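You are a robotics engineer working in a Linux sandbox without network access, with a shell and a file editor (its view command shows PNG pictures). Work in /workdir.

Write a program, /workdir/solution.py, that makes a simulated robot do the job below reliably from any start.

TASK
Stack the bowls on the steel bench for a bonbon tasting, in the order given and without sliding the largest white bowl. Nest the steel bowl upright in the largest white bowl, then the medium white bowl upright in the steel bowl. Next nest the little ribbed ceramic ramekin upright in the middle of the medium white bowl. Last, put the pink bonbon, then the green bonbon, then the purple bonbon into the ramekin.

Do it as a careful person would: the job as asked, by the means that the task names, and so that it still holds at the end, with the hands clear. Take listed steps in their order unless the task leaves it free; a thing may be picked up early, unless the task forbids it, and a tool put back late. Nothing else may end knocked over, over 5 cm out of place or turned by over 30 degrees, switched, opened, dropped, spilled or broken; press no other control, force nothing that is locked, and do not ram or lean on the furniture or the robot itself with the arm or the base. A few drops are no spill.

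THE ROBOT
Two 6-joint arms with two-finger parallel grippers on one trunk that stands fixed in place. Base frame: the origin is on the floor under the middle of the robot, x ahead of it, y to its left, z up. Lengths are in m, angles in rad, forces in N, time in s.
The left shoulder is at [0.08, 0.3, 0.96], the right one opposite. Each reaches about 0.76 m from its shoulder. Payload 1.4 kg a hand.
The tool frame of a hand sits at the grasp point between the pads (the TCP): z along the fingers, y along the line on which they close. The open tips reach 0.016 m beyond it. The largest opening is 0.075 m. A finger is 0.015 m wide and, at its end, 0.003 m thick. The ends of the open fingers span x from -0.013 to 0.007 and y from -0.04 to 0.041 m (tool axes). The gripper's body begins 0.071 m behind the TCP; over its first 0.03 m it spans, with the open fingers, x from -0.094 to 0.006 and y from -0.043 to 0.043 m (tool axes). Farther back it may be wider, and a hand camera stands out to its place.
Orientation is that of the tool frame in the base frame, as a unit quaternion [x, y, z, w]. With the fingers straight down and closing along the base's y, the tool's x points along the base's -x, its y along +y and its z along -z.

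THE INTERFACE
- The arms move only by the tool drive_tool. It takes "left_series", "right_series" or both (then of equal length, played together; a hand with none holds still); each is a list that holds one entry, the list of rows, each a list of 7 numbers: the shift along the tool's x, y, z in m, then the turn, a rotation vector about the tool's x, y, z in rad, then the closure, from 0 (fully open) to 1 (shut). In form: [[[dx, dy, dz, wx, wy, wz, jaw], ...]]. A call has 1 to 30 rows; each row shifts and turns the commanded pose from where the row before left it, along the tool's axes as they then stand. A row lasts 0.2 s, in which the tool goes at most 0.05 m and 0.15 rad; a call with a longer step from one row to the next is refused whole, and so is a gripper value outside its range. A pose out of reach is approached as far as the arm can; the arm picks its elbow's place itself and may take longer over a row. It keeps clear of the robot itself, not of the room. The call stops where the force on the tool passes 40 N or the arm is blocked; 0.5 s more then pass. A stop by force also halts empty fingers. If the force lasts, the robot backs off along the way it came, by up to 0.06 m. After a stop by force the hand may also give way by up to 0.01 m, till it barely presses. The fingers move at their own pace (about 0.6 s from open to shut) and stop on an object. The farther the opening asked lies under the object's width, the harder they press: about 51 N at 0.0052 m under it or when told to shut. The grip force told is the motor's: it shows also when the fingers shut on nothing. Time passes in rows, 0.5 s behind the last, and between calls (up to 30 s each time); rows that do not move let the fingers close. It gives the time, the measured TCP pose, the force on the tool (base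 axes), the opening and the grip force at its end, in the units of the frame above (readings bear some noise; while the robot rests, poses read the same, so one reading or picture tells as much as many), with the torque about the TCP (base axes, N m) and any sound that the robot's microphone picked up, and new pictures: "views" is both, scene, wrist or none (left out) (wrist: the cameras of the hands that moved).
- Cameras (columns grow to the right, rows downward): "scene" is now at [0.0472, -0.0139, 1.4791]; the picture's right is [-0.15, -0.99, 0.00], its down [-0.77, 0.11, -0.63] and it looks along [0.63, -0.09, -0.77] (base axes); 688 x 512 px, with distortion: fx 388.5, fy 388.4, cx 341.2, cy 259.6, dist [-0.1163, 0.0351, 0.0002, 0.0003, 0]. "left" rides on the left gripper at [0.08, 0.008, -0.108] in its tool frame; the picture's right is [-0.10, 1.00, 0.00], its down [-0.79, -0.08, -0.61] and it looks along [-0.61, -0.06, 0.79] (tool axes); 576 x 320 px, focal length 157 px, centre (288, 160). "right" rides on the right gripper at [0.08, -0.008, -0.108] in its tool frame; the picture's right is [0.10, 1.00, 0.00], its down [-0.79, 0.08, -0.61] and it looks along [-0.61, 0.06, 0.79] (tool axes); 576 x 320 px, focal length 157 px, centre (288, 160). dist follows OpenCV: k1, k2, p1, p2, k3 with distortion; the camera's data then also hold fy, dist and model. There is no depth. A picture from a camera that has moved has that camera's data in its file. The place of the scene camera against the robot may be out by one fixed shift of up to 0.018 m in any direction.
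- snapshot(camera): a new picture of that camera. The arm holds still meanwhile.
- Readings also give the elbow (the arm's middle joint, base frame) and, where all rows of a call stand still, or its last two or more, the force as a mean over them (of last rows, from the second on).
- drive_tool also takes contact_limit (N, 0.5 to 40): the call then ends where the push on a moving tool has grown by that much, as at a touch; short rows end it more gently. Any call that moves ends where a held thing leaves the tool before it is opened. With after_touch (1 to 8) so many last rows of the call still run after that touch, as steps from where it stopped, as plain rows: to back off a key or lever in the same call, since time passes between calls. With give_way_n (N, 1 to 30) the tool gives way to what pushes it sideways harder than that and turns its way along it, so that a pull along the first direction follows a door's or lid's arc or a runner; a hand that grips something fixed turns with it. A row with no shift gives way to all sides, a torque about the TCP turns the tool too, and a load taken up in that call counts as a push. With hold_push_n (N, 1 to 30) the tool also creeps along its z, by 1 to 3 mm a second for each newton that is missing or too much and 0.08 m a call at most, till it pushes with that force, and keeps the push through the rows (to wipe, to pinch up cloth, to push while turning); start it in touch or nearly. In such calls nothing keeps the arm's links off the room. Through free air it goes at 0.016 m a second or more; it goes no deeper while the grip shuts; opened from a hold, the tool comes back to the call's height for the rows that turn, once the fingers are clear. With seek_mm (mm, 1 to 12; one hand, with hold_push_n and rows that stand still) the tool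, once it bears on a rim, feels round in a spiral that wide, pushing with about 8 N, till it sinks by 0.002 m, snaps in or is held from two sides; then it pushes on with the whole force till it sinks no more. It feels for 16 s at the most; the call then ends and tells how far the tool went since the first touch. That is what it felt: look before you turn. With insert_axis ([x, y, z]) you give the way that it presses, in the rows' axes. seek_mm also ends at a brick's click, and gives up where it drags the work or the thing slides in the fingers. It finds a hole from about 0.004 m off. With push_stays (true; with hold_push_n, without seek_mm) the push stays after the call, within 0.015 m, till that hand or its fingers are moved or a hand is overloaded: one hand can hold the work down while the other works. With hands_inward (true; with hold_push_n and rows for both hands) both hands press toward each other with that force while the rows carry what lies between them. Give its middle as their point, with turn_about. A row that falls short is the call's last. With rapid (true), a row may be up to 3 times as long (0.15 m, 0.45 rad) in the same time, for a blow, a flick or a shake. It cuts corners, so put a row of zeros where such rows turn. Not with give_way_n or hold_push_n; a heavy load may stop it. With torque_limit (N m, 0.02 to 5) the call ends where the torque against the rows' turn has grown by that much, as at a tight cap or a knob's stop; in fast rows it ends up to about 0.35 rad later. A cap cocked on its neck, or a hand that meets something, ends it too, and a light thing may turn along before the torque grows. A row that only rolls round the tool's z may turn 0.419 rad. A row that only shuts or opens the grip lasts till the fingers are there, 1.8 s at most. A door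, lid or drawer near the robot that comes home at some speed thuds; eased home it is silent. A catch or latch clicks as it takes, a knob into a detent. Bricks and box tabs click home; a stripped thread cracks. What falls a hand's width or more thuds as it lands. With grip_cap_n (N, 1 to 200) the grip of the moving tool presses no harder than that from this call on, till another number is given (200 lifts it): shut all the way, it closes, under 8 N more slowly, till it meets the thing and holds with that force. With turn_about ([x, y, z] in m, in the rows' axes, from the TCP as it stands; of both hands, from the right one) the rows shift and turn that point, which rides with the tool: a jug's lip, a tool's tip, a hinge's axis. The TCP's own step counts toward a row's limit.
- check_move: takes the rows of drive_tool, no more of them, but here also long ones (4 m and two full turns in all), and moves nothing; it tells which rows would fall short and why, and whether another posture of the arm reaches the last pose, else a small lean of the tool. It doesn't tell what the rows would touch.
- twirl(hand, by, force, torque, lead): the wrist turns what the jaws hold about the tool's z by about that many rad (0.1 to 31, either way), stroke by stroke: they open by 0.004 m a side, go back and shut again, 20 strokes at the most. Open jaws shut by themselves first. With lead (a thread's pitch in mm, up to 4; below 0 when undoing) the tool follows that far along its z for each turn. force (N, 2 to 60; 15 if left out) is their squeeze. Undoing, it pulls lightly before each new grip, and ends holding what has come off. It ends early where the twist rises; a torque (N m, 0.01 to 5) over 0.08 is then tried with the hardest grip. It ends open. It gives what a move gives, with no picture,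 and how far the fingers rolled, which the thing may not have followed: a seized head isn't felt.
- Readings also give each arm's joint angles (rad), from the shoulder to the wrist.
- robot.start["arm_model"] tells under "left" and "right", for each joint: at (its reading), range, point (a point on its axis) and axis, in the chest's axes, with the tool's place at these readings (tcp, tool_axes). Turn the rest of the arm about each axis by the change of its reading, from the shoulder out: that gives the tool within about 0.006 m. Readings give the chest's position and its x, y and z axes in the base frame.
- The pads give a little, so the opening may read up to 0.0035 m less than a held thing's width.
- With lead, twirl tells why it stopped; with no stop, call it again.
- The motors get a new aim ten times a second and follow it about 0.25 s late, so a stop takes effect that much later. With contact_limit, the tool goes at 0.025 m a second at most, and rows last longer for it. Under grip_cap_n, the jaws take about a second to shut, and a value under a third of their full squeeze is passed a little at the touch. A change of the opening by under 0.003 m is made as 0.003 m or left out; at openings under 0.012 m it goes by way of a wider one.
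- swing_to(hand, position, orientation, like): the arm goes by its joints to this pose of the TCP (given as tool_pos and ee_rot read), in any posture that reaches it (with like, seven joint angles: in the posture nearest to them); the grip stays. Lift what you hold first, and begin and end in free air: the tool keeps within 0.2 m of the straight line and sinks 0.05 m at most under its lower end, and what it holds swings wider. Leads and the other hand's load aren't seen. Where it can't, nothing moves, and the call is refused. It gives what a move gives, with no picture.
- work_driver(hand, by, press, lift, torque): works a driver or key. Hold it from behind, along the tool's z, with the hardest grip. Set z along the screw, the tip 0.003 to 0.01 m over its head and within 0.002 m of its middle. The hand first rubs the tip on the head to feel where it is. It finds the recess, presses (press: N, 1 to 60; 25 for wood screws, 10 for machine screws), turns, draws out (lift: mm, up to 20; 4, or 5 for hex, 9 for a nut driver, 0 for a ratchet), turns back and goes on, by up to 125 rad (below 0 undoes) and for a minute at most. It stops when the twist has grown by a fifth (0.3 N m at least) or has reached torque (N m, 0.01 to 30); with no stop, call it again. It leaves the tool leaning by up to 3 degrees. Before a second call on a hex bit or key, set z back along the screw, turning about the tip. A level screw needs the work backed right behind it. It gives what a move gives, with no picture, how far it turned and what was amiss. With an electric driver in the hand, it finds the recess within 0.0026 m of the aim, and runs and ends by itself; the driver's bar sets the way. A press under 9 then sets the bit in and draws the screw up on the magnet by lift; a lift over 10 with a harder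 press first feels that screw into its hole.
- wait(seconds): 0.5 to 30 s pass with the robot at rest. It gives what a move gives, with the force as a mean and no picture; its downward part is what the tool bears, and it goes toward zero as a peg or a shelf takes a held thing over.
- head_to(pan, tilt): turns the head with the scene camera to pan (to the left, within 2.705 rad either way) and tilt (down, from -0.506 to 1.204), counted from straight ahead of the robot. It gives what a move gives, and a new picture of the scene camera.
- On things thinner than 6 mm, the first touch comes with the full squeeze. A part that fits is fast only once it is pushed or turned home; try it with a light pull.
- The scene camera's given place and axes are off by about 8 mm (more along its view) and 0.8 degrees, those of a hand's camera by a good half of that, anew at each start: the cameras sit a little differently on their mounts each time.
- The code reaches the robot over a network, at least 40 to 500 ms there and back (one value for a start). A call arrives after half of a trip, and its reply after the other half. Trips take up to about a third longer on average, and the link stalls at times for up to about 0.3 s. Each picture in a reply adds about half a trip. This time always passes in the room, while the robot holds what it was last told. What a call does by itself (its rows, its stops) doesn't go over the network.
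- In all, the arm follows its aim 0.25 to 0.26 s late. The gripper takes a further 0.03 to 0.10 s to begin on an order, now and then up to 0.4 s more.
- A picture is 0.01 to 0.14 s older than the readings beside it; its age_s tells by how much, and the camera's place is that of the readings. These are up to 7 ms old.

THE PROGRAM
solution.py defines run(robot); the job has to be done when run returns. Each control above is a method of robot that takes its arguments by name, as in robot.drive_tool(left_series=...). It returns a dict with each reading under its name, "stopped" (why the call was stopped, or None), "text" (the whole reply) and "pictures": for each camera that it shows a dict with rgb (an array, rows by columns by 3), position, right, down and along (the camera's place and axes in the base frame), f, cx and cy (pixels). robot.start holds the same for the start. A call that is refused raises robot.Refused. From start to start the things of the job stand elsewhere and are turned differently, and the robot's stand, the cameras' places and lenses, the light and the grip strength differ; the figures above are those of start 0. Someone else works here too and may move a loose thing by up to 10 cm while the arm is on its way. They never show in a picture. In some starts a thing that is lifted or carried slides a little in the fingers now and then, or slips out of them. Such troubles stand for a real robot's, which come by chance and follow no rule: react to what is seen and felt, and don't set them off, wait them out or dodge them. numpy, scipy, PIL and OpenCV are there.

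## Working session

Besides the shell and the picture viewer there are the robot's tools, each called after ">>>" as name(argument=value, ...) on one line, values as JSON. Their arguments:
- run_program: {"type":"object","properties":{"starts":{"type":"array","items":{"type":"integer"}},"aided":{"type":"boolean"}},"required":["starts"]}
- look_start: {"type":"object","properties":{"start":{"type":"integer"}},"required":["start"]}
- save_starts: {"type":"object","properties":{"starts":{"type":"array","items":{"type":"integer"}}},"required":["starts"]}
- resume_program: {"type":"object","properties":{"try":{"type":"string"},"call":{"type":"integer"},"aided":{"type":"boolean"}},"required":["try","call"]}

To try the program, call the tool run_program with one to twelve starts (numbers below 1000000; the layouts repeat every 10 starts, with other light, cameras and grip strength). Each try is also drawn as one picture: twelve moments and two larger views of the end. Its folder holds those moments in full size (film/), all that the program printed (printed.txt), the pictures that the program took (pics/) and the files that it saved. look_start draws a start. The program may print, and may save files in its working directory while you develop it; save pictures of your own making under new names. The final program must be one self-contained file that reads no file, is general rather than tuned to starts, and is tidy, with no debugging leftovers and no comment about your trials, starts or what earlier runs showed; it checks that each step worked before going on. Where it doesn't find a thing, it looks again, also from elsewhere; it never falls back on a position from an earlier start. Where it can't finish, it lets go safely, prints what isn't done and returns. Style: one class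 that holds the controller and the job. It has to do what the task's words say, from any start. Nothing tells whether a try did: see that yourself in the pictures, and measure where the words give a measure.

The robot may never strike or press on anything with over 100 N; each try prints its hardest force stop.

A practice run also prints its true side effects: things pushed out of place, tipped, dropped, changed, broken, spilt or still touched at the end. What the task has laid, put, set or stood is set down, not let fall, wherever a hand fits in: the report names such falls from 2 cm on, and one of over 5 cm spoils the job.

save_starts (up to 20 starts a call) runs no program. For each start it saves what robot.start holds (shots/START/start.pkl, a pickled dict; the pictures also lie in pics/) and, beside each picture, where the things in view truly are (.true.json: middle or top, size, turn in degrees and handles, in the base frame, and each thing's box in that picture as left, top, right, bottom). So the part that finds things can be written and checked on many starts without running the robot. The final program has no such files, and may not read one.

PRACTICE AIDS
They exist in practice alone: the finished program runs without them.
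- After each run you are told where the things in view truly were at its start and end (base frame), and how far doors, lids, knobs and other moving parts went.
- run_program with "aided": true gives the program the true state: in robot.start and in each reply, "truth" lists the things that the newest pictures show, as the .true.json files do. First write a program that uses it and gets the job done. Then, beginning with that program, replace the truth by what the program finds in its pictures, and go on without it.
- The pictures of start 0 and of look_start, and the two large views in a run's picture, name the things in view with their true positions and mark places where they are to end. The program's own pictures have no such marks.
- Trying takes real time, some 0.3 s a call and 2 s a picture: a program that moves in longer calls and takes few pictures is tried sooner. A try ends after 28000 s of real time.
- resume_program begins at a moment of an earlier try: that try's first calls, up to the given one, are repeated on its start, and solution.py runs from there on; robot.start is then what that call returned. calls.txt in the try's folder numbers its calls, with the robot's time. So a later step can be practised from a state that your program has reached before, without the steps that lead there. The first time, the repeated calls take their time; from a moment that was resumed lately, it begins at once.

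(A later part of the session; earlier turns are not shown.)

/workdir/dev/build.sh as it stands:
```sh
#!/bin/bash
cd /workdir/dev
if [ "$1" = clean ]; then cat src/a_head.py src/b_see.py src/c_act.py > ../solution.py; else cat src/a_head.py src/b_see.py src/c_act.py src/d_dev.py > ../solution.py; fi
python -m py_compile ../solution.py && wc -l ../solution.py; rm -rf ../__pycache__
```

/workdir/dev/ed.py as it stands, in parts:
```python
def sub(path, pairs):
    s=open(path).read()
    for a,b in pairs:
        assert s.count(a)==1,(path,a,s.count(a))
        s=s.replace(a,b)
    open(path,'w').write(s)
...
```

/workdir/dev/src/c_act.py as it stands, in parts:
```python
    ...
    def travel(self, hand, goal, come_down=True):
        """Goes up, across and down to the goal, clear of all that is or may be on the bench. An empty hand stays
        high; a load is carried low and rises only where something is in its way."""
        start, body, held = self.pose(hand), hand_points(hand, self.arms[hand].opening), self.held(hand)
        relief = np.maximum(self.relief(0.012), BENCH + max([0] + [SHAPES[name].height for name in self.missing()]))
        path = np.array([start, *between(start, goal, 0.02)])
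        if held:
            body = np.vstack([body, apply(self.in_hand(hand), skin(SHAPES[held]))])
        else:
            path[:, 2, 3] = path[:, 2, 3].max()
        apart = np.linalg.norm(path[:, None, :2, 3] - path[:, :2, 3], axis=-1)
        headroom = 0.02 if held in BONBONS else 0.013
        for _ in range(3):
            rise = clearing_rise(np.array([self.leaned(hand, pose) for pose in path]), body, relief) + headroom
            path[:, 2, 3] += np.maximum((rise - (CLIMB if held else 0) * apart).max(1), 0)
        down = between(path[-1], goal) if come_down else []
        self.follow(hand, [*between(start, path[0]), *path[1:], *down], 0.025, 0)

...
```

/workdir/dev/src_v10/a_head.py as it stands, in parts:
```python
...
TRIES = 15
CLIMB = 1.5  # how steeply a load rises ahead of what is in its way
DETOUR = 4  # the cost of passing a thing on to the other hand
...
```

```bash
cd /workdir/dev; python - <<'E'
from ed import *
sub(C,[("""body, relief) + headroom
""","""body, relief) + HEADROOM
"""),
("""        headroom = 0.02 if held in BONBONS else 0.013
""","")])
sub(A,[("""CLIMB = 1.5  # how steeply""","""HEADROOM = 0.023  # how high the hand and its load pass over things
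CLIMB = 1.5  # how steeply""")])
E
./build.sh; awk 'length>120' src/a_head.py src/b_see.py src/c_act.py; rm -rf src_v10; cp -r src src_v10; for s in 70 73 76 79; do echo; grep -v "^\[.*\(  fit\|    move\|    ease\|    jaws\|touch\|release\|CLOSED\|let go\)" ../runs/044_start$s/dev.txt | cut -c1-130 | tail -n 14; done
```

```text
1588 ../solution.py

[122   164s] LAY left ramekin medium white bowl
[146   205s] TAKE right pink bonbon pitch 48 gape 0.039
[176   239s]     PINCHED True 26.9 F 3.0
[180   241s] LAY right pink bonbon ramekin
[206   282s] TAKE left green bonbon pitch 44 gape 0.046
[242   323s]     PINCHED True 27.5 F 2.4
[246   325s] LAY left green bonbon ramekin
[269   352s] TAKE left purple bonbon pitch 24 gape 0.046
[366   453s]     PINCHED True 27.4 F 2.0
[370   455s] LAY left purple bonbon ramekin
The purple bonbon is not seen where it was expected.
[391   479s] GO ON
[397   492s] PEER in_bowls right
real 2063 cpu 69 robot 510

[259   333s]     TRIAL pushed -2.7 aim -0.7 narrowest 25.5
[284   356s]     PINCHED True 28.2 F 2.9
[288   359s] LAY left green bonbon [570.0  80.0 900.0]
[310   390s] TAKE right green bonbon pitch 48 gape 0.046
The green bonbon is not seen where it was expected.
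[319   404s] GO ON
[325   418s] TAKE right green bonbon pitch 48 gape 0.046
[371   469s]     PINCHED True 27.6 F 2.0
[375   471s] LAY right green bonbon ramekin
[399   498s] TAKE right purple bonbon pitch 40 gape 0.046
[434   536s]     PINCHED True 28.2 F 2.3
[438   538s] LAY right purple bonbon ramekin
[457   561s] GO ON
real 2265 cpu 80 robot 573

[227   314s]     PINCHED True 28.1 F 2.7
[230   316s] LAY left green bonbon ramekin
[255   345s] TAKE left purple bonbon pitch 48 gape 0.039
[350   453s]     PINCHED True 26.6 F 1.7
[354   456s] LAY left purple bonbon ramekin
The left hand does not hold the purple bonbon.
[359   466s] GO ON
[369   484s] TAKE left purple bonbon pitch 40 gape 0.046
[426   552s]     PINCHED True 28.3 F 1.7
[430   555s] LAY left purple bonbon ramekin
The purple bonbon is not seen where it was expected.
[451   582s] GO ON
[457   596s] PEER in_bowls right
real 2303 cpu 67 robot 615

[201   270s] TAKE right pink bonbon pitch 48 gape 0.046
[240   315s]     PINCHED True 26.8 F 2.5
[244   317s] LAY right pink bonbon ramekin
[271   360s] TAKE left green bonbon pitch 44 gape 0.046
[361   454s]     PINCHED True 26.0 F 1.7
[364   455s] LAY left green bonbon [540.0   0.0 900.0]
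[387   490s] TAKE right green bonbon pitch 40 gape 0.046
[425   535s]     PINCHED True 27.9 F 2.3
[429   537s] LAY right green bonbon ramekin
[453   567s] TAKE right purple bonbon pitch 36 gape 0.046
[489   609s]     PINCHED True 28.7 F 1.8
[493   612s] LAY right purple bonbon ramekin
[514   637s] GO ON
real 2547 cpu 71 robot 650
```

View /workdir/runs/044_start79/film.png

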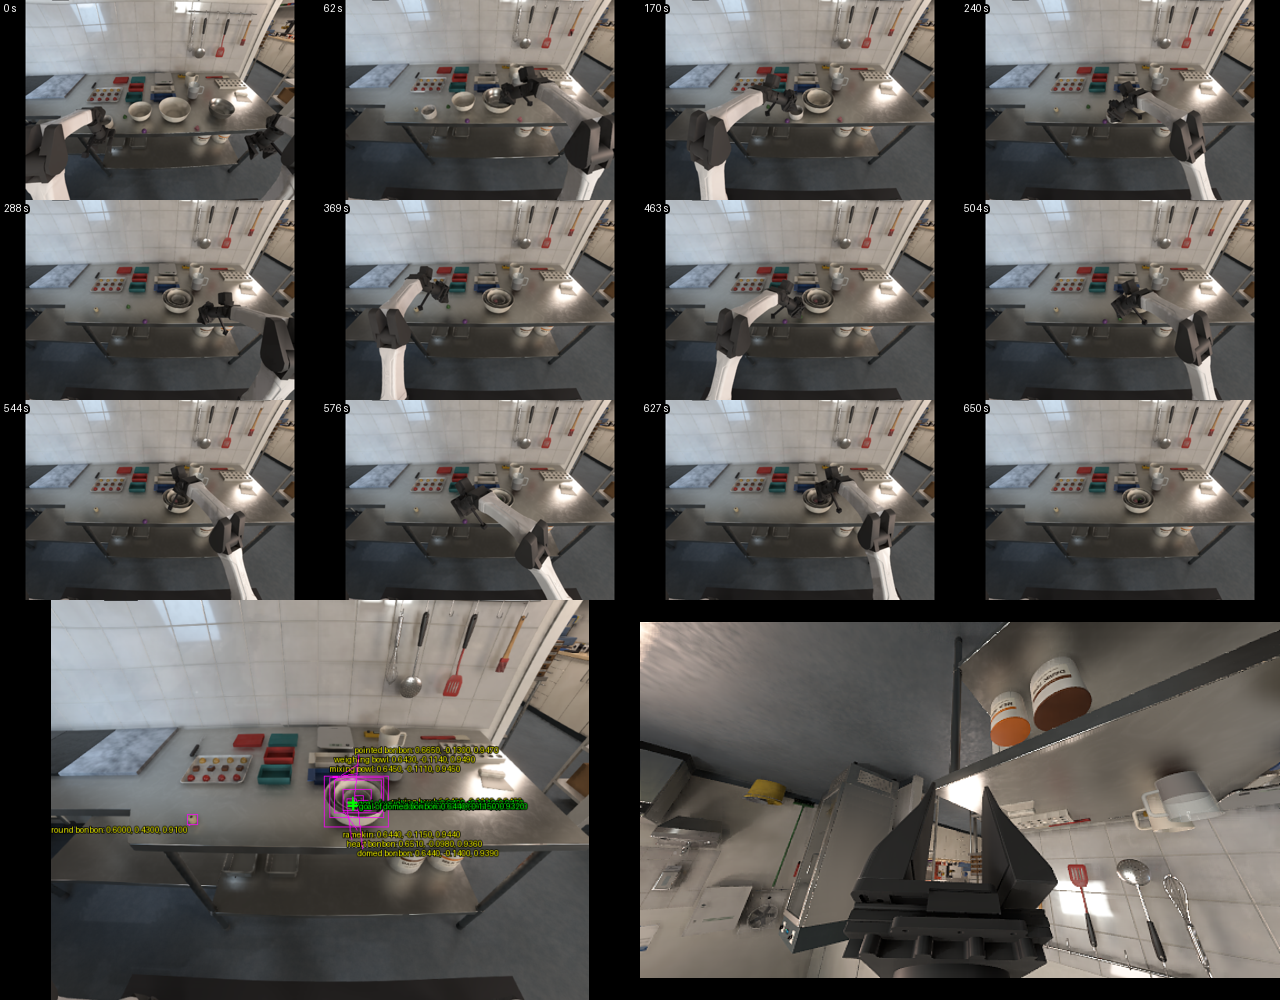

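```bash
cd /workdir/dev; ./build.sh clean; cd ..; awk 'length>120' solution.py | wc -l; grep -c "^class " solution.py; grep -n "open(\|pickle\|truth\|print(" solution.py | cut -c1-140; python -m pyflakes solution.py 2>&1 | head; md5sum solution.py
```

```text
1491 ../solution.py
0
1
814:    def footprint(self, name):
968:            print(f'The {name} is not seen; it was let go in the {RAMEKIN} and shows nowhere else.')
1227:        footprints = np.vstack(self.footprints + [self.footprint(other) for other in self.contents(None)])
1353:            self.footprints.append(self.footprint(name))
1458:            print(setback)
1487:            print(f'Not done: the {name} is not in the {STEPS[name]}.')
python3.13: No module named pyflakes
7723a6be70e365d808213e99694d006d  solution.py
```

>>> run_program(starts=[80,81,82,83,84,85,86,87,88,89])

```text
start 80: the program ran to its end; ended at 450 s after 347 calls; force stops 0; side effects: none; picture: runs/045_start80/film.png
truly, at the start (base frame, m): mixing bowl middle [0.594, -0.348, 0.938], turned 139.0 degrees; mixing bowl middle [0.581, -0.038, 0.943], turned -171.0 degrees; weighing bowl middle [0.64, 0.16, 0.935], turned 0.0 degrees; ramekin middle [0.61, 0.351, 0.923], turned 132.0 degrees; heart bonbon middle [0.544, -0.197, 0.907], turned -180.0 degrees; pointed bonbon middle [0.531, 0.236, 0.912], turned -146.0 degrees; domed bonbon middle [0.517, 0.135, 0.909], turned -129.0 degrees; round bonbon middle [0.6, 0.48, 0.91], turned 0.0 degrees; domed bonbon middle [0.829, 0.385, 0.913], turned -100.0 degrees; open gift box middle [0.84, 0.23, 0.916], turned -90.0 degrees
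truly, at the end (base frame, m): mixing bowl middle [0.581, -0.038, 0.945], turned 174.0 degrees; mixing bowl middle [0.581, -0.038, 0.943], turned -171.0 degrees; weighing bowl middle [0.582, -0.037, 0.949], turned -27.0 degrees; ramekin middle [0.582, -0.037, 0.944], turned 100.0 degrees; heart bonbon middle [0.586, -0.013, 0.936], turned -171.0 degrees; pointed bonbon middle [0.603, -0.047, 0.941], turned -120.0 degrees; domed bonbon middle [0.564, -0.044, 0.938], turned -84.0 degrees; round bonbon middle [0.6, 0.48, 0.91], turned 0.0 degrees
The purple bonbon is not seen where it was expected.

start 81: the program ran to its end; ended at 543 s after 402 calls; force stops 0; side effects: none; picture: runs/045_start81/film.png
truly, at the start (base frame, m): mixing bowl middle [0.711, -0.399, 0.938], turned -163.0 degrees; mixing bowl middle [0.69, -0.06, 0.943], turned 0.0 degrees; weighing bowl middle [0.746, 0.182, 0.935], turned 87.0 degrees; ramekin middle [0.657, 0.369, 0.923], turned -126.0 degrees; heart bonbon middle [0.59, -0.182, 0.907], turned 0.0 degrees; pointed bonbon middle [0.566, 0.141, 0.912], turned -48.0 degrees; domed bonbon middle [0.627, 0.132, 0.909], turned 29.0 degrees; round bonbon middle [0.65, 0.48, 0.91], turned 0.0 degrees
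truly, at the end (base frame, m): mixing bowl middle [0.688, -0.064, 0.945], turned -134.0 degrees; mixing bowl middle [0.69, -0.06, 0.943], turned 0.0 degrees; weighing bowl middle [0.686, -0.061, 0.949], turned 67.0 degrees; ramekin middle [0.686, -0.061, 0.944], turned -139.0 degrees; heart bonbon middle [0.704, -0.061, 0.936], turned -59.0 degrees; pointed bonbon middle [0.68, -0.049, 0.939], turned -138.0 degrees; domed bonbon middle [0.67, -0.077, 0.939], turned -102.0 degrees; round bonbon middle [0.65, 0.48, 0.91], turned 0.0 degrees
The purple bonbon is not seen where it was expected.

start 82: the program ran to its end; ended at 486 s after 348 calls; force stops 0; side effects: none; picture: runs/045_start82/film.png
truly, at the start (base frame, m): mixing bowl middle [0.687, -0.357, 0.938], turned 92.0 degrees; mixing bowl middle [0.64, -0.06, 0.943], turned 0.0 degrees; weighing bowl middle [0.685, 0.137, 0.935], turned -83.0 degrees; ramekin middle [0.565, 0.283, 0.923], turned 87.0 degrees; heart bonbon middle [0.515, -0.287, 0.907], turned -93.0 degrees; pointed bonbon middle [0.516, 0.179, 0.912], turned 179.0 degrees; domed bonbon middle [0.527, 0.072, 0.909], turned 162.0 degrees; round bonbon middle [0.6, 0.48, 0.91], turned 0.0 degrees; domed bonbon middle [0.829, 0.385, 0.913], turned -100.0 degrees; open gift box middle [0.84, 0.23, 0.916], turned -90.0 degrees
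truly, at the end (base frame, m): mixing bowl middle [0.64, -0.06, 0.945], turned 121.0 degrees; mixing bowl middle [0.64, -0.06, 0.943], turned 0.0 degrees; weighing bowl middle [0.643, -0.057, 0.949], turned -112.0 degrees; ramekin middle [0.643, -0.058, 0.944], turned 63.0 degrees; heart bonbon middle [0.653, -0.04, 0.936], turned -61.0 degrees; pointed bonbon middle [0.657, -0.072, 0.941], turned -166.0 degrees; round bonbon middle [0.6, 0.48, 0.91], turned 0.0 degrees
truly, parts that move: bench scale tare button slides from 0 (shut) to 2 (open) mm: -0 at the start, -0 to -0 on the way, -0 at the end
The pink bonbon is not seen where it was expected.
The purple bonbon is not seen where it was expected.

start 83: the program ran to its end; ended at 480 s after 345 calls; force stops 0; side effects: none; picture: runs/045_start83/film.png
truly, at the start (base frame, m): mixing bowl middle [0.675, -0.392, 0.938], turned 83.0 degrees; mixing bowl middle [0.584, -0.062, 0.943], turned 102.0 degrees; weighing bowl middle [0.64, 0.16, 0.935], turned 0.0 degrees; ramekin middle [0.587, 0.397, 0.923], turned -20.0 degrees; heart bonbon middle [0.601, -0.262, 0.907], turned 163.0 degrees; pointed bonbon middle [0.599, 0.286, 0.912], turned 10.0 degrees; domed bonbon middle [0.518, 0.139, 0.909], turned 81.0 degrees; round bonbon middle [0.6, 0.48, 0.91], turned 0.0 degrees; domed bonbon middle [0.829, 0.385, 0.913], turned -100.0 degrees
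truly, at the end (base frame, m): mixing bowl middle [0.584, -0.061, 0.945], turned 125.0 degrees; mixing bowl middle [0.582, -0.062, 0.943], turned 102.0 degrees; weighing bowl middle [0.58, -0.063, 0.949], turned -32.0 degrees; ramekin middle [0.581, -0.062, 0.944], turned -44.0 degrees; heart bonbon middle [0.586, -0.041, 0.936], turned -177.0 degrees; pointed bonbon middle [0.595, -0.069, 0.947], turned 23.0 degrees; domed bonbon middle [0.573, -0.082, 0.938], turned 134.0 degrees; round bonbon middle [0.6, 0.48, 0.91], turned 0.0 degrees
The purple bonbon is not seen where it was expected.

start 84: the program ran to its end; ended at 695 s after 412 calls; force stops 0; side effects: none; picture: runs/045_start84/film.png
truly, at the start (base frame, m): mixing bowl middle [0.625, -0.5, 0.938], turned 163.0 degrees; mixing bowl middle [0.64, -0.16, 0.943], turned 0.0 degrees; weighing bowl middle [0.668, 0.123, 0.935], turned 118.0 degrees; ramekin middle [0.7, 0.347, 0.923], turned -85.0 degrees; heart bonbon middle [0.521, -0.322, 0.907], turned 30.0 degrees; pointed bonbon middle [0.526, 0.072, 0.912], turned 126.0 degrees; domed bonbon middle [0.616, -0.02, 0.909], turned 172.0 degrees; domed bonbon middle [0.829, 0.285, 0.913], turned -100.0 degrees; domed bonbon middle [0.828, 0.347, 0.913], turned -105.0 degrees; domed bonbon middle [0.826, 0.411, 0.913], turned -92.0 degrees
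truly, at the end (base frame, m): mixing bowl middle [0.642, -0.163, 0.945], turned -160.0 degrees; mixing bowl middle [0.64, -0.16, 0.943], turned 0.0 degrees; weighing bowl middle [0.638, -0.166, 0.949], turned 111.0 degrees; ramekin middle [0.638, -0.166, 0.944], turned -121.0 degrees; heart bonbon middle [0.643, -0.152, 0.936], turned 2.0 degrees; pointed bonbon middle [0.654, -0.181, 0.941], turned -9.0 degrees; domed bonbon middle [0.621, -0.169, 0.938], turned 167.0 degrees; round bonbon middle [0.6, 0.38, 0.91], turned 0.0 degrees
The right hand does not hold the green bonbon.
The purple bonbon is not seen where it was expected.

start 85: the program ran to its end; ended at 823 s after 615 calls; force stops 0; side effects: none; picture: runs/045_start85/film.png
truly, at the start (base frame, m): mixing bowl middle [0.582, -0.401, 0.938], turned -88.0 degrees; mixing bowl middle [0.64, -0.11, 0.943], turned 0.0 degrees; weighing bowl middle [0.67, 0.11, 0.935], turned -167.0 degrees; ramekin middle [0.678, 0.277, 0.923], turned 56.0 degrees; heart bonbon middle [0.531, -0.272, 0.907], turned 165.0 degrees; domed bonbon middle [0.533, 0.119, 0.909], turned -101.0 degrees; round bonbon middle [0.6, 0.43, 0.91], turned 0.0 degrees; domed bonbon middle [0.829, 0.335, 0.913], turned -100.0 degrees; domed bonbon middle [0.828, 0.397, 0.913], turned -105.0 degrees
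truly, at the end (base frame, m): mixing bowl middle [0.638, -0.114, 0.945], turned -63.0 degrees; mixing bowl middle [0.64, -0.11, 0.943], turned 0.0 degrees; weighing bowl middle [0.641, -0.11, 0.949], turned 172.0 degrees; ramekin middle [0.641, -0.109, 0.944], turned 10.0 degrees; heart bonbon middle [0.655, -0.089, 0.936], turned 169.0 degrees; pointed bonbon middle [0.659, -0.124, 0.941], turned -93.0 degrees; domed bonbon middle [0.628, -0.114, 0.938], turned -110.0 degrees; round bonbon middle [0.6, 0.43, 0.91], turned 0.0 degrees
The left arm stopped: stopped in row 5 (left hand): the held thing left the tool; the commanded pose is now the measured one
The right hand has no good grip on the purple bonbon.
The purple bonbon is not seen where it was expected.

start 86: the program ran to its end; ended at 493 s after 401 calls; force stops 0; side effects: none; picture: runs/045_start86/film.png
truly, at the start (base frame, m): mixing bowl middle [0.677, -0.273, 0.938], turned -109.0 degrees; mixing bowl middle [0.64, -0.01, 0.943], turned 0.0 degrees; weighing bowl middle [0.67, 0.207, 0.935], turned 66.0 degrees; ramekin middle [0.61, 0.399, 0.923], turned 179.0 degrees; heart bonbon middle [0.633, -0.135, 0.907], turned 0.0 degrees; pointed bonbon middle [0.513, 0.17, 0.912], turned 179.0 degrees; domed bonbon middle [0.525, 0.124, 0.909], turned -177.0 degrees; round bonbon middle [0.6, 0.53, 0.91], turned 0.0 degrees; open gift box middle [0.84, 0.28, 0.916], turned -90.0 degrees
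truly, at the end (base frame, m): mixing bowl middle [0.637, -0.012, 0.945], turned -143.0 degrees; mixing bowl middle [0.64, -0.01, 0.943], turned 0.0 degrees; weighing bowl middle [0.636, -0.01, 0.949], turned 43.0 degrees; ramekin middle [0.636, -0.01, 0.944], turned 159.0 degrees; heart bonbon middle [0.647, -0.018, 0.936], turned -60.0 degrees; pointed bonbon middle [0.642, 0.015, 0.947], turned -178.0 degrees; domed bonbon middle [0.622, -0.009, 0.938], turned -119.0 degrees; round bonbon middle [0.6, 0.53, 0.91], turned 0.0 degrees
The right arm stopped: stopped in row 3 (right hand): the held thing left the tool; the commanded pose is now the measured one
The purple bonbon is not seen where it was expected.

start 87: the program ran to its end; ended at 674 s after 450 calls; force stops 0; side effects: none; picture: runs/045_start87/film.png
truly, at the start (base frame, m): mixing bowl middle [0.707, -0.208, 0.938], turned -89.0 degrees; mixing bowl middle [0.69, -0.01, 0.943], turned 0.0 degrees; weighing bowl middle [0.722, 0.205, 0.935], turned -177.0 degrees; ramekin middle [0.74, 0.437, 0.923], turned -65.0 degrees; heart bonbon middle [0.575, -0.195, 0.907], turned 100.0 degrees; domed bonbon middle [0.565, 0.123, 0.909], turned -16.0 degrees; round bonbon middle [0.65, 0.53, 0.91], turned 0.0 degrees
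truly, at the end (base frame, m): mixing bowl middle [0.689, -0.014, 0.945], turned -91.0 degrees; mixing bowl middle [0.687, -0.01, 0.943], turned -1.0 degrees; weighing bowl middle [0.687, -0.01, 0.949], turned 167.0 degrees; ramekin middle [0.687, -0.009, 0.944], turned -114.0 degrees; heart bonbon middle [0.713, -0.01, 0.936], turned 35.0 degrees; round bonbon middle [0.65, 0.53, 0.91], turned 0.0 degrees
The green bonbon is not seen where it was expected.
The purple bonbon is not seen where it was expected.

start 88: the program ran to its end; ended at 766 s after 458 calls; force stops 0; side effects: none; picture: runs/045_start88/film.png
truly, at the start (base frame, m): mixing bowl middle [0.722, -0.327, 0.938], turned -11.0 degrees; mixing bowl middle [0.647, -0.088, 0.943], turned 173.0 degrees; weighing bowl middle [0.713, 0.152, 0.935], turned -87.0 degrees; ramekin middle [0.682, 0.343, 0.923], turned 148.0 degrees; heart bonbon middle [0.562, -0.251, 0.907], turned -98.0 degrees; pointed bonbon middle [0.568, 0.348, 0.912], turned -4.0 degrees; domed bonbon middle [0.598, 0.166, 0.909], turned -124.0 degrees; round bonbon middle [0.65, 0.48, 0.91], turned 0.0 degrees
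truly, at the end (base frame, m): mixing bowl middle [0.643, -0.095, 0.945], turned 17.0 degrees; mixing bowl middle [0.644, -0.089, 0.943], turned 172.0 degrees; weighing bowl middle [0.641, -0.092, 0.949], turned -107.0 degrees; ramekin middle [0.64, -0.092, 0.944], turned 131.0 degrees; heart bonbon middle [0.65, -0.074, 0.936], turned -125.0 degrees; pointed bonbon middle [0.661, -0.104, 0.947], turned -81.0 degrees; domed bonbon middle [0.624, -0.093, 0.938], turned -149.0 degrees; round bonbon middle [0.65, 0.48, 0.91], turned 0.0 degrees
The right arm stopped: right hand out of reach, approached as far as the arm can
The purple bonbon is not seen where it was expected.

start 89: the program ran to its end; ended at 638 s after 473 calls; force stops 0; side effects: none; picture: runs/045_start89/film.png
truly, at the start (base frame, m): mixing bowl middle [0.648, -0.429, 0.938], turned -72.0 degrees; mixing bowl middle [0.64, -0.11, 0.943], turned 0.0 degrees; weighing bowl middle [0.64, 0.11, 0.935], turned 0.0 degrees; ramekin middle [0.567, 0.324, 0.923], turned 75.0 degrees; heart bonbon middle [0.524, -0.238, 0.907], turned 177.0 degrees; pointed bonbon middle [0.634, 0.218, 0.912], turned -79.0 degrees; domed bonbon middle [0.517, 0.081, 0.909], turned -146.0 degrees; round bonbon middle [0.6, 0.43, 0.91], turned 0.0 degrees; domed bonbon middle [0.829, 0.335, 0.913], turned -100.0 degrees; domed bonbon middle [0.828, 0.397, 0.913], turned -105.0 degrees
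truly, at the end (base frame, m): mixing bowl middle [0.642, -0.108, 0.945], turned -46.0 degrees; mixing bowl middle [0.64, -0.11, 0.943], turned 0.0 degrees; weighing bowl middle [0.64, -0.107, 0.949], turned -19.0 degrees; ramekin middle [0.639, -0.106, 0.944], turned 24.0 degrees; heart bonbon middle [0.648, -0.085, 0.936], turned 172.0 degrees; pointed bonbon middle [0.654, -0.119, 0.941], turned 173.0 degrees; domed bonbon middle [0.62, -0.107, 0.938], turned 168.0 degrees; round bonbon middle [0.6, 0.43, 0.91], turned 0.0 degrees
The purple bonbon is not seen where it was expected.
```

```bash
cd /workdir/runs; for s in 82 87; do ls 045_start$s/pics | grep png | tail -n 8 | tr '\n' ' '; echo; tail -n 16 045_start$s/calls.txt | cut -c1-110; done
```

```text
342_right.png 348_scene.png 349_right.png 356_scene.png 357_right.png 363_scene.png 366_scene.png 367_right.png 
333 450.5 s drive_tool
334 453.8 s drive_tool
335 453.9 s snapshot
336 454.4 s snapshot
337 455.9 s drive_tool
338 456.8 s drive_tool
339 458.9 s drive_tool
340 465.6 s drive_tool
341 466.6 s drive_tool
342 466.8 s snapshot
343 473.9 s drive_tool
344 475.3 s drive_tool
345 475.5 s snapshot
346 475.9 s snapshot
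347 484.0 s drive_tool
348 485.6 s drive_tool
447_left.png 453_scene.png 454_left.png 461_scene.png 462_left.png 468_scene.png 471_scene.png 472_right.png 
435 632.1 s drive_tool
436 635.5 s drive_tool
437 635.7 s snapshot
438 636.3 s snapshot
439 639.3 s drive_tool
440 640.4 s drive_tool
441 642.6 s drive_tool
442 649.5 s drive_tool
443 651.9 s drive_tool
444 652.1 s snapshot
445 659.5 s drive_tool
446 661.9 s drive_tool
447 662.1 s snapshot
448 662.8 s snapshot
449 671.3 s drive_tool
450 673.8 s drive_tool
```

```bash
cd /workdir/runs; python - <<'E'
from PIL import Image
out=Image.new('RGB',(1440,1360))
for i,(s,a,b) in enumerate([(82,'367_right','366_scene'),(87,'472_right','471_scene')]):
    im=Image.open(f'045_start{s}/pics/{a}.png').convert('RGB'); out.paste(im.crop((168,20,408,247)).resize((720,680),Image.LANCZOS),(720*i,0))
    im=Image.open(f'045_start{s}/pics/{b}.png').convert('RGB'); out.paste(im.resize((720,536),Image.LANCZOS),(720*i,690))
out.crop((0,0,1440,1230)).save('/tmp/chk.png')
E
```

```text
(no output)
```

View /tmp/chk.png

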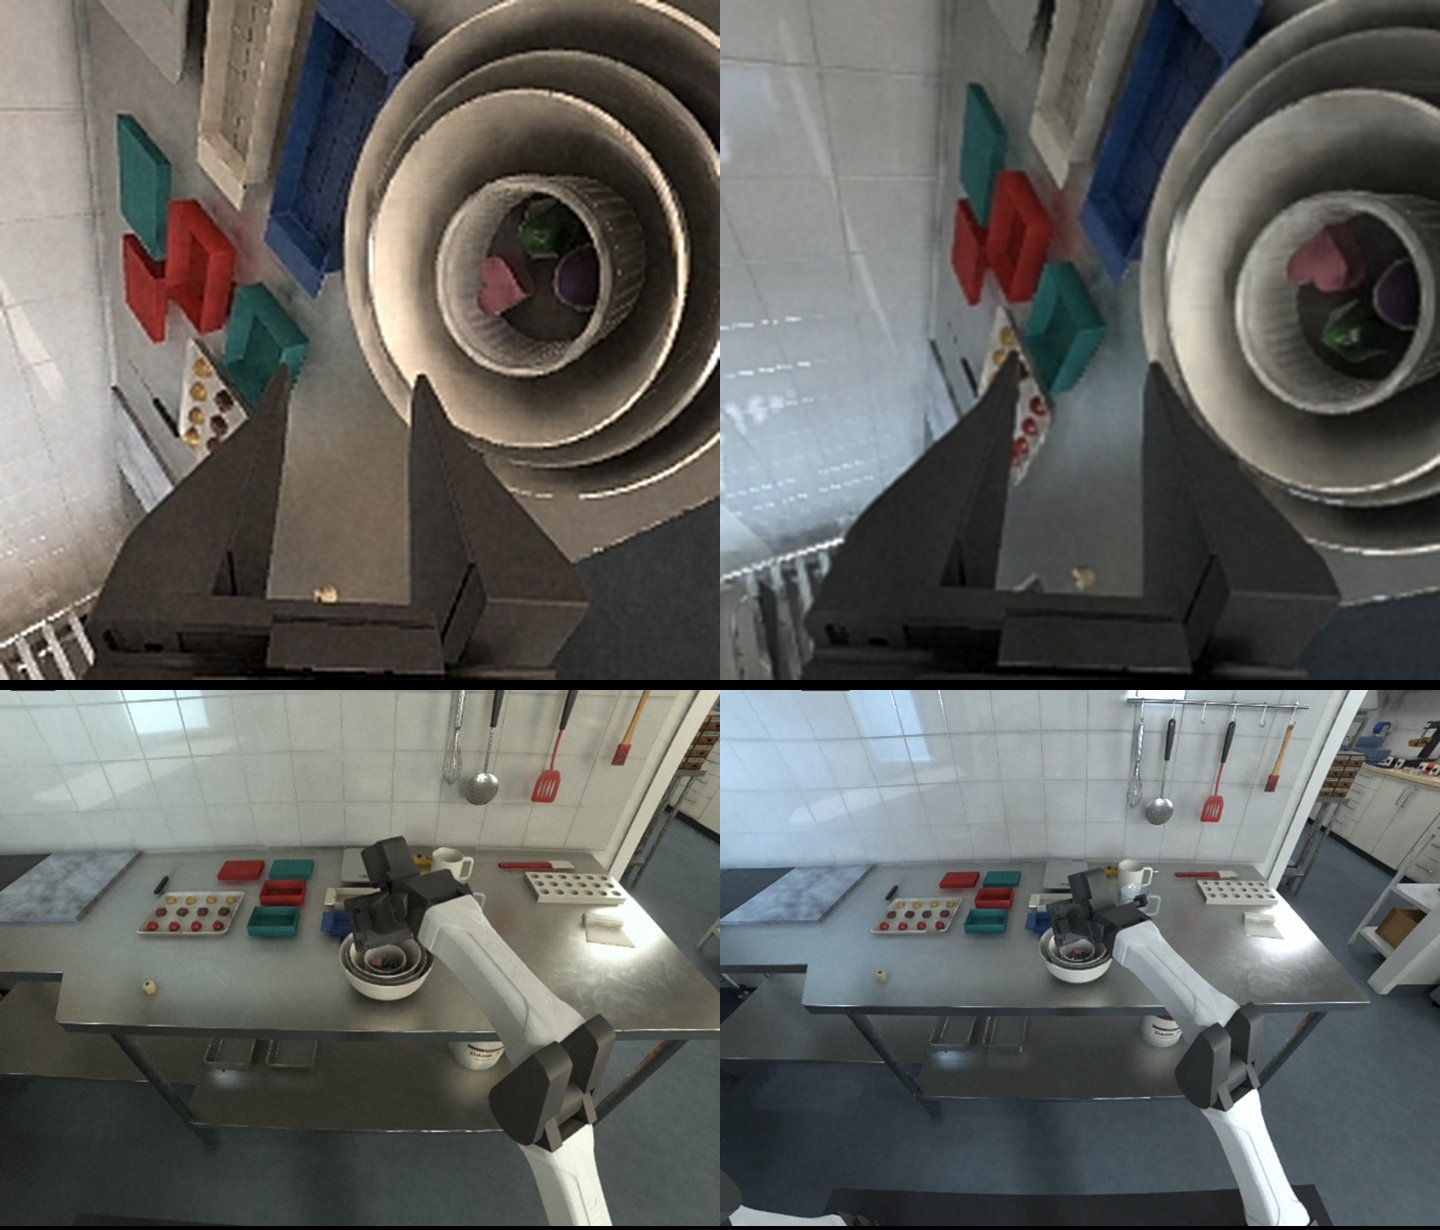

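```bash
cd /workdir/runs; for s in 84 85 86 88; do echo "== $s"; grep -n "swing_to\|wait\|head_to\|stopp" 045_start$s/calls.txt | awk '{printf "%s(%ss %s) ", $1,$2,$4}' | sed 's/[0-9]*://g' | cut -c1-700; echo; ls 045_start$s/pics | grep png | sed 's/.png//' | tr '\n' ' ' | cut -c1-1900; echo; done; ls 045_start84 045_start84/film
```

```text
== 84
2(2.9s swing_to) 3(4.4s swing_to) 4(6.0s head_to) 5(7.6s wait) 230(390.1s wait) 235(397.3s wait) 294(483.6s wait) 299(490.9s wait) 321(526.8s wait) 322(528.3s wait) 323(529.7s wait) 324(531.1s wait) 325(532.6s wait) 326(534.0s wait) 327(535.5s wait) 328(536.9s wait) 378(630.6s wait) 

000_left 000_right 000_scene 004_scene 006_scene 010_right 011_scene 012_right 016_scene 017_right 019_scene 020_right 022_scene 023_right 028_scene 029_right 032_scene 033_right 036_scene 037_right 044_scene 045_right 052_scene 053_right 061_left 062_scene 063_left 071_scene 072_right 075_scene 076_right 082_scene 083_right 085_scene 086_right 090_scene 091_right 093_scene 094_right 099_scene 100_right 103_scene 104_right 112_scene 113_right 121_scene 122_left 125_scene 126_left 131_scene 132_left 136_scene 137_left 139_scene 140_left 143_scene 144_left 150_scene 151_left 158_scene 159_left 166_scene 167_right 170_scene 171_right 173_scene 174_right 178_scene 179_right 181_scene 182_right 188_scene 189_right 195_scene 196_right 202_scene 203_right 206_scene 207_right 210_scene 211_right 216_scene 217_right 255_scene 256_right 258_scene 259_right 265_scene 266_right 272_scene 273_right 279_scene 280_right 283_scene 284_right 287_scene 288_right 294_scene 295_right 319_scene 320_right 323_scene 324_right 330_scene 331_right 337_scene 338_right 352_scene 355_scene 356_right 362_scene 363_right 366_scene 367_right 373_scene 374_right 400_scene 401_right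 403_scene 404_right 407_scene 408_right 411_scene 412_right 419_scene 420_right 425_scene 428_scene 429_right 

== 85
2(2.5s swing_to) 3(3.7s swing_to) 4(5.0s head_to) 5(6.2s wait) 111(150.2s swing_to) 227(305.4s wait) 232(311.4s wait) 345(448.6s wait) 407(530.4s wait) 467(612.5s wait) 568(750.5s wait) 575(758.6s wait) 

000_left 000_right 000_scene 004_scene 006_scene 010_right 011_scene 012_right 016_scene 017_right 020_scene 021_right 023_scene 024_right 028_scene 029_right 032_scene 033_right 040_scene 041_right 044_scene 045_right 052_scene 053_right 061_left 062_scene 063_left 067_scene 068_left 070_scene 071_left 073_scene 074_left 076_scene 077_left 080_scene 081_left 083_scene 084_left 091_scene 092_left 099_scene 100_left 106_scene 107_left 111_scene 112_left 115_scene 116_left 119_scene 120_left 131_scene 136_scene 137_left 140_scene 141_left 146_scene 147_left 151_scene 152_left 154_scene 155_left 159_scene 160_left 164_scene 165_left 170_scene 171_left 178_scene 179_right 182_scene 183_right 185_scene 186_right 190_scene 191_right 193_scene 194_right 200_scene 201_right 205_scene 206_right 212_scene 213_right 216_scene 217_right 219_scene 220_right 224_scene 225_right 252_scene 253_right 255_scene 256_right 260_scene 261_right 267_scene 268_right 275_scene 276_right 282_scene 283_left 286_scene 287_left 291_scene 292_left 298_scene 299_left 369_scene 370_left 372_scene 373_left 376_scene 377_left 383_scene 384_left 391_scene 392_left 398_scene 399_right 402_scene 403_right 407_scene 408_right 431_scene 432_right 434_scene 435_right 441_scene 442_right 448_scene 449_right 456_scene 457_right 463_scene 464_left 466_scene 467_left 471_scene 472_left 491_scene 492_left 494_scene 495_left 498_scene 499_left 504_scene 505_left 510_scene 511_left 517_scene 518_right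 520_scene 521_right 527_scene 528_right 561_scene 565_scene 566_right 569_scene 570_right 575_scene 576_right 600_scene 601_right 603_scene 604_right 609_scene 610_right 616_scene 617_right 624_scene 625_right 631_scene 634_scene 635_right 

== 86
2(2.3s swing_to) 3(3.7s swing_to) 4(4.9s head_to) 5(6.0s wait) 32(42.3s swing_to) 205(259.4s wait) 273(331.4s wait) 280(338.5s wait) 362(432.5s wait) 

000_left 000_right 000_scene 004_scene 006_scene 010_right 011_scene 012_right 016_scene 017_right 020_scene 021_right 027_scene 028_right 032_scene 033_right 042_scene 046_scene 047_right 050_scene 051_right 057_scene 058_right 062_scene 063_right 066_scene 067_right 071_scene 072_right 076_scene 077_right 083_scene 084_right 091_left 092_scene 093_left 097_scene 098_left 101_scene 102_left 104_scene 105_left 107_scene 108_left 112_scene 113_left 115_scene 116_left 120_scene 121_left 125_scene 126_left 134_scene 135_left 139_scene 140_left 142_scene 143_left 148_scene 149_left 151_scene 152_left 156_scene 157_left 159_scene 160_left 166_scene 167_left 173_scene 174_left 181_scene 182_left 189_scene 190_right 193_scene 194_right 199_scene 200_right 224_scene 225_right 227_scene 228_right 234_scene 235_right 240_scene 241_right 246_scene 247_right 250_scene 251_right 254_scene 255_right 260_scene 261_right 301_scene 302_right 304_scene 305_right 311_scene 312_right 318_scene 319_right 326_scene 327_right 334_scene 335_left 337_scene 338_left 344_scene 345_left 385_scene 386_left 388_scene 389_left 395_scene 396_left 402_scene 403_left 408_scene 409_left 415_scene 418_scene 419_right 

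== 88
2(2.9s swing_to) 3(4.7s swing_to) 4(6.1s head_to) 5(7.8s wait) 51(84.6s swing_to) 183(302.7s wait) 245(401.6s wait) 303(496.8s wait) 367(603.8s wait) 422(694.4s wait) 

000_left 000_right 000_scene 004_scene 006_scene 010_right 011_scene 012_right 016_scene 017_right 020_scene 021_right 027_scene 028_right 033_scene 034_right 037_scene 038_right 043_scene 044_right 049_scene 050_right 056_scene 057_right 067_scene 072_left 073_scene 074_left 078_scene 079_left 082_scene 083_left 085_scene 086_left 091_scene 092_left 096_scene 097_left 099_scene 100_left 105_scene 106_left 113_scene 114_left 121_scene 122_left 126_scene 127_left 130_scene 131_left 134_scene 135_left 139_scene 140_left 142_scene 143_left 148_scene 149_left 155_scene 156_left 163_scene 164_left 171_scene 172_right 175_scene 176_right 182_scene 183_right 203_scene 204_right 206_scene 207_right 211_scene 212_right 218_scene 219_right 225_scene 226_right 232_scene 233_left 236_scene 237_left 241_scene 242_left 248_scene 249_left 267_scene 268_left 270_scene 271_left 275_scene 276_left 280_scene 281_left 286_scene 287_left 294_scene 295_right 298_scene 299_right 304_scene 305_right 327_scene 328_right 330_scene 331_right 337_scene 338_right 344_scene 345_right 351_scene 352_right 358_scene 359_left 362_scene 363_left 369_scene 370_left 391_scene 392_left 394_scene 395_left 398_scene 399_left 402_scene 403_left 408_scene 409_left 415_scene 416_right 418_scene 419_right 424_scene 425_right 446_scene 447_right 449_scene 450_right 455_scene 456_right 459_scene 460_right 466_scene 467_right 473_scene 476_scene 477_right 

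045_start84:
calls.txt
film
film.png
pics
printed.txt
solution.py

045_start84/film:
00_0s.png
01_51s.png
02_147s.png
03_226s.png
04_308s.png
05_372s.png
06_453s.png
07_524s.png
08_590s.png
09_634s.png
10_663s.png
11_695s.png
```

View /workdir/runs/045_start84/film.png

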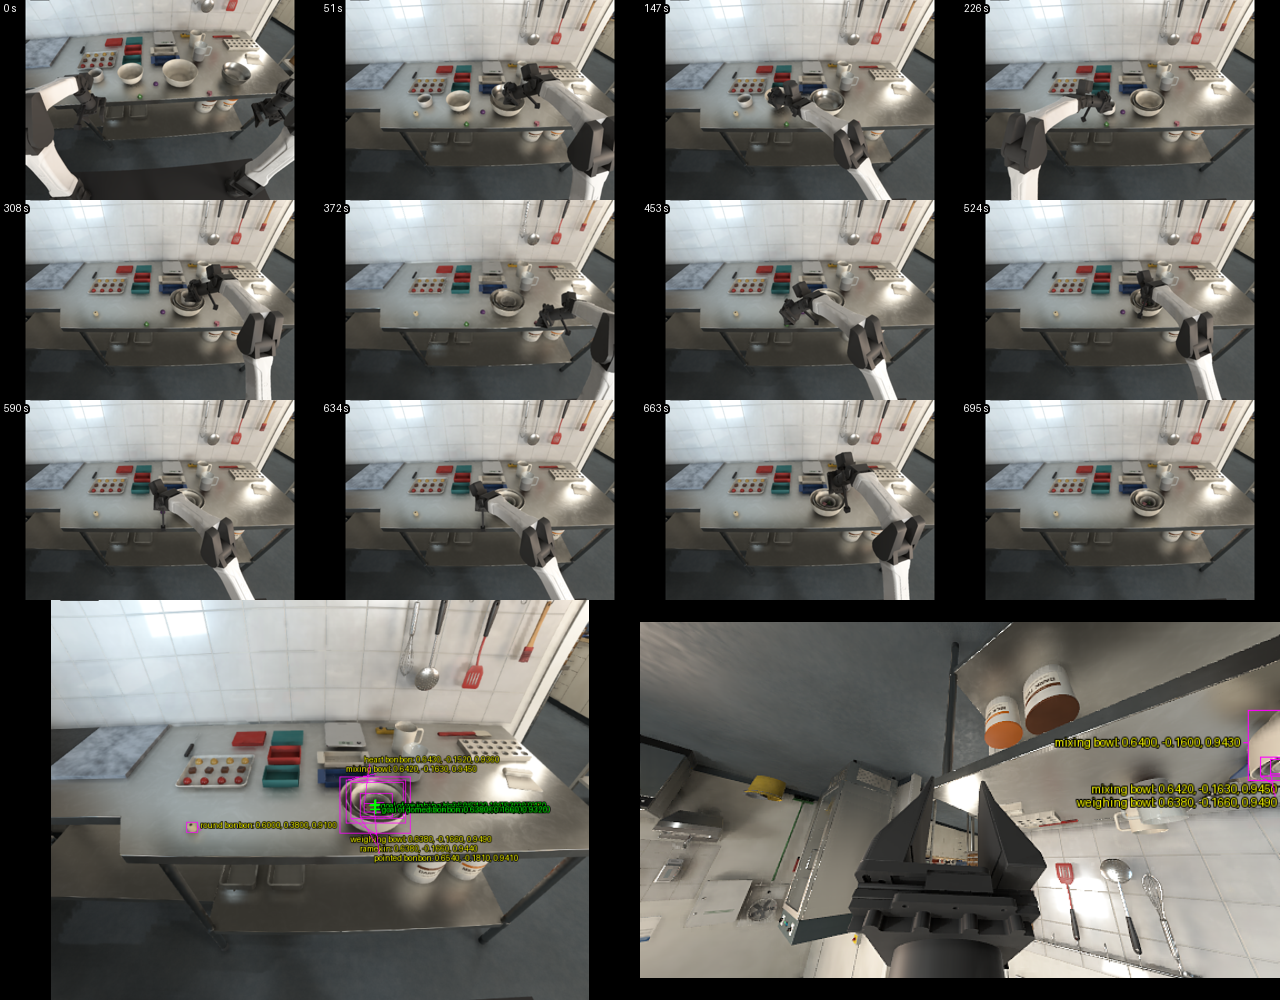

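```bash
cd /workdir/runs; python - <<'E'
from PIL import Image, ImageDraw
items=[(84,'331_right'),(84,'338_right'),(84,'356_right'),(85,'119_scene'),(85,'131_scene'),(85,'137_left'),(86,'032_scene'),(86,'042_scene'),(86,'047_right'),(88,'049_scene'),(88,'056_scene'),(88,'067_scene')]
out=Image.new('RGB',(1440,1200))
for i,(s,a) in enumerate(items):
    im=Image.open(f'045_start{s}/pics/{a}.png').convert('RGB')
    im=im.crop((140,150,560,412)) if 'scene' in a else im.crop((128,20,448,220))
    im=im.resize((480,300),Image.LANCZOS); ImageDraw.Draw(im).text((4,4),f'{s} {a}',fill=(255,255,0)); out.paste(im,(480*(i%3),300*(i//3)))
out.save('/tmp/chk.png')
E
sed -n 46,54p 045_start88/calls.txt
```

```text
46 75.1 s drive_tool
47 78.0 s drive_tool
48 78.5 s snapshot
49 79.3 s snapshot
50 83.1 s drive_tool
51 84.6 s swing_to
52 85.9 s drive_tool
53 87.0 s drive_tool
54 89.4 s drive_tool
```

View /tmp/chk.png

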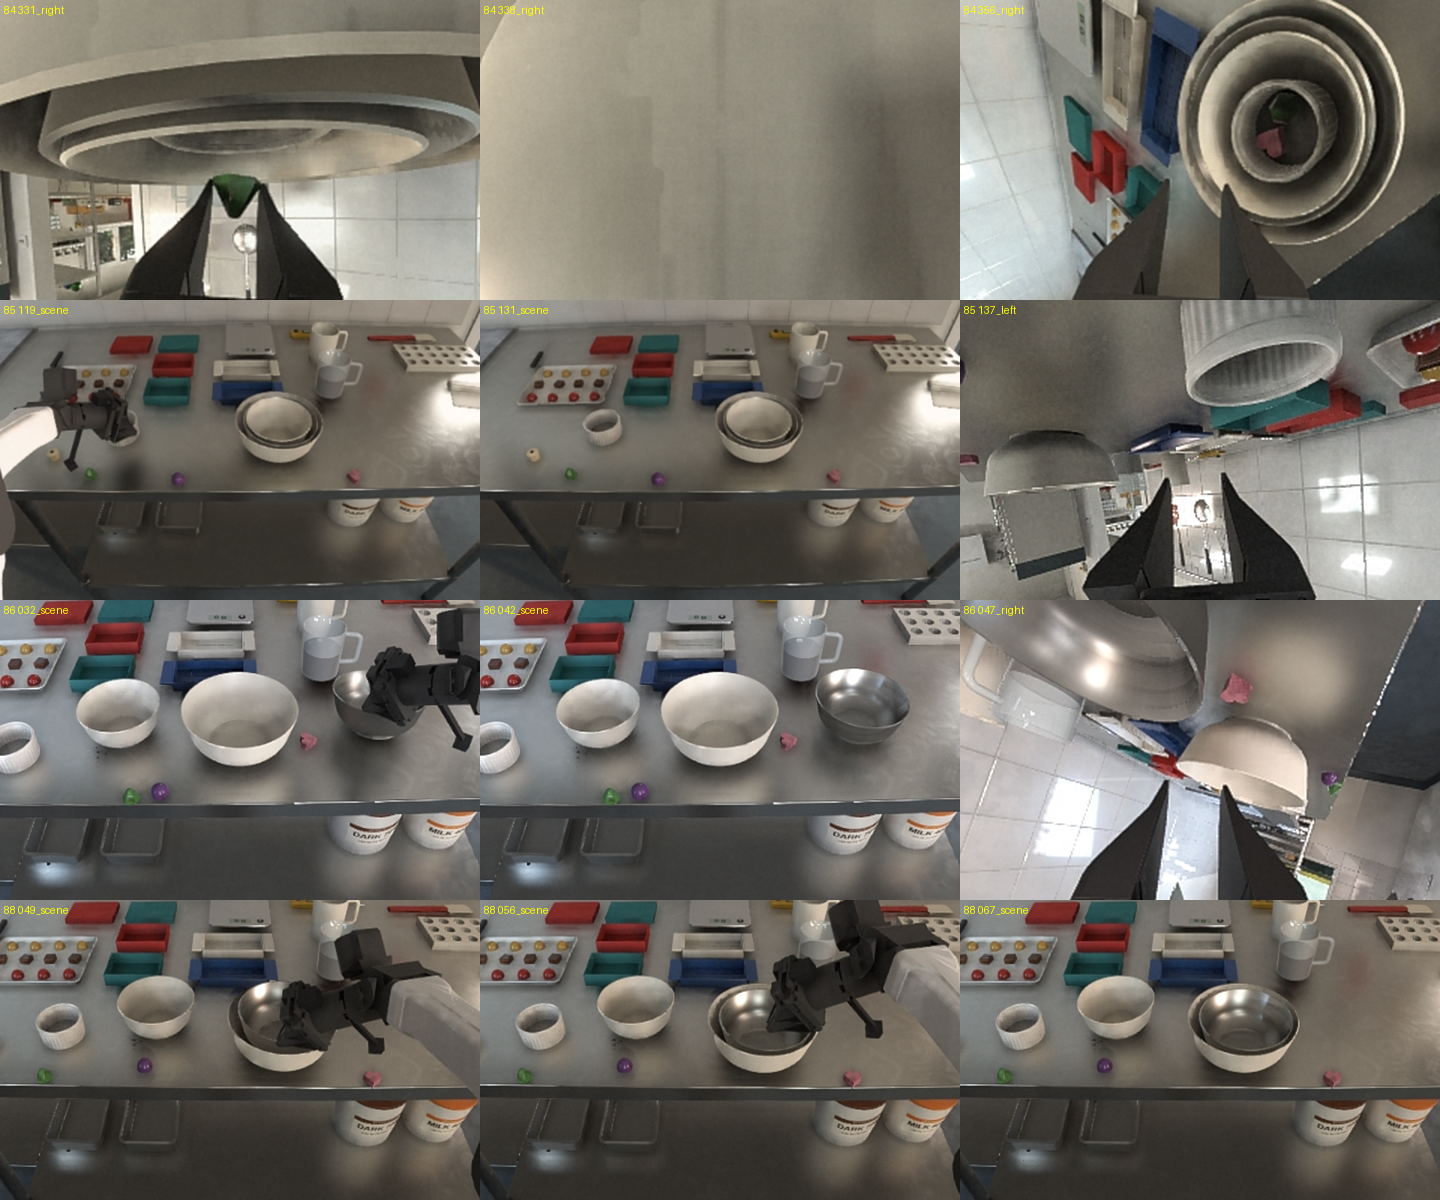

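```bash
cd /workdir; md5sum solution.py runs/045_start80/solution.py runs/045_start89/solution.py; grep -l "Not done\|is not seen; it was let go\|Traceback" runs/045_start*/printed.txt | wc -l
```

```text
7723a6be70e365d808213e99694d006d  solution.py
7723a6be70e365d808213e99694d006d  runs/045_start80/solution.py
7723a6be70e365d808213e99694d006d  runs/045_start89/solution.py
0
```

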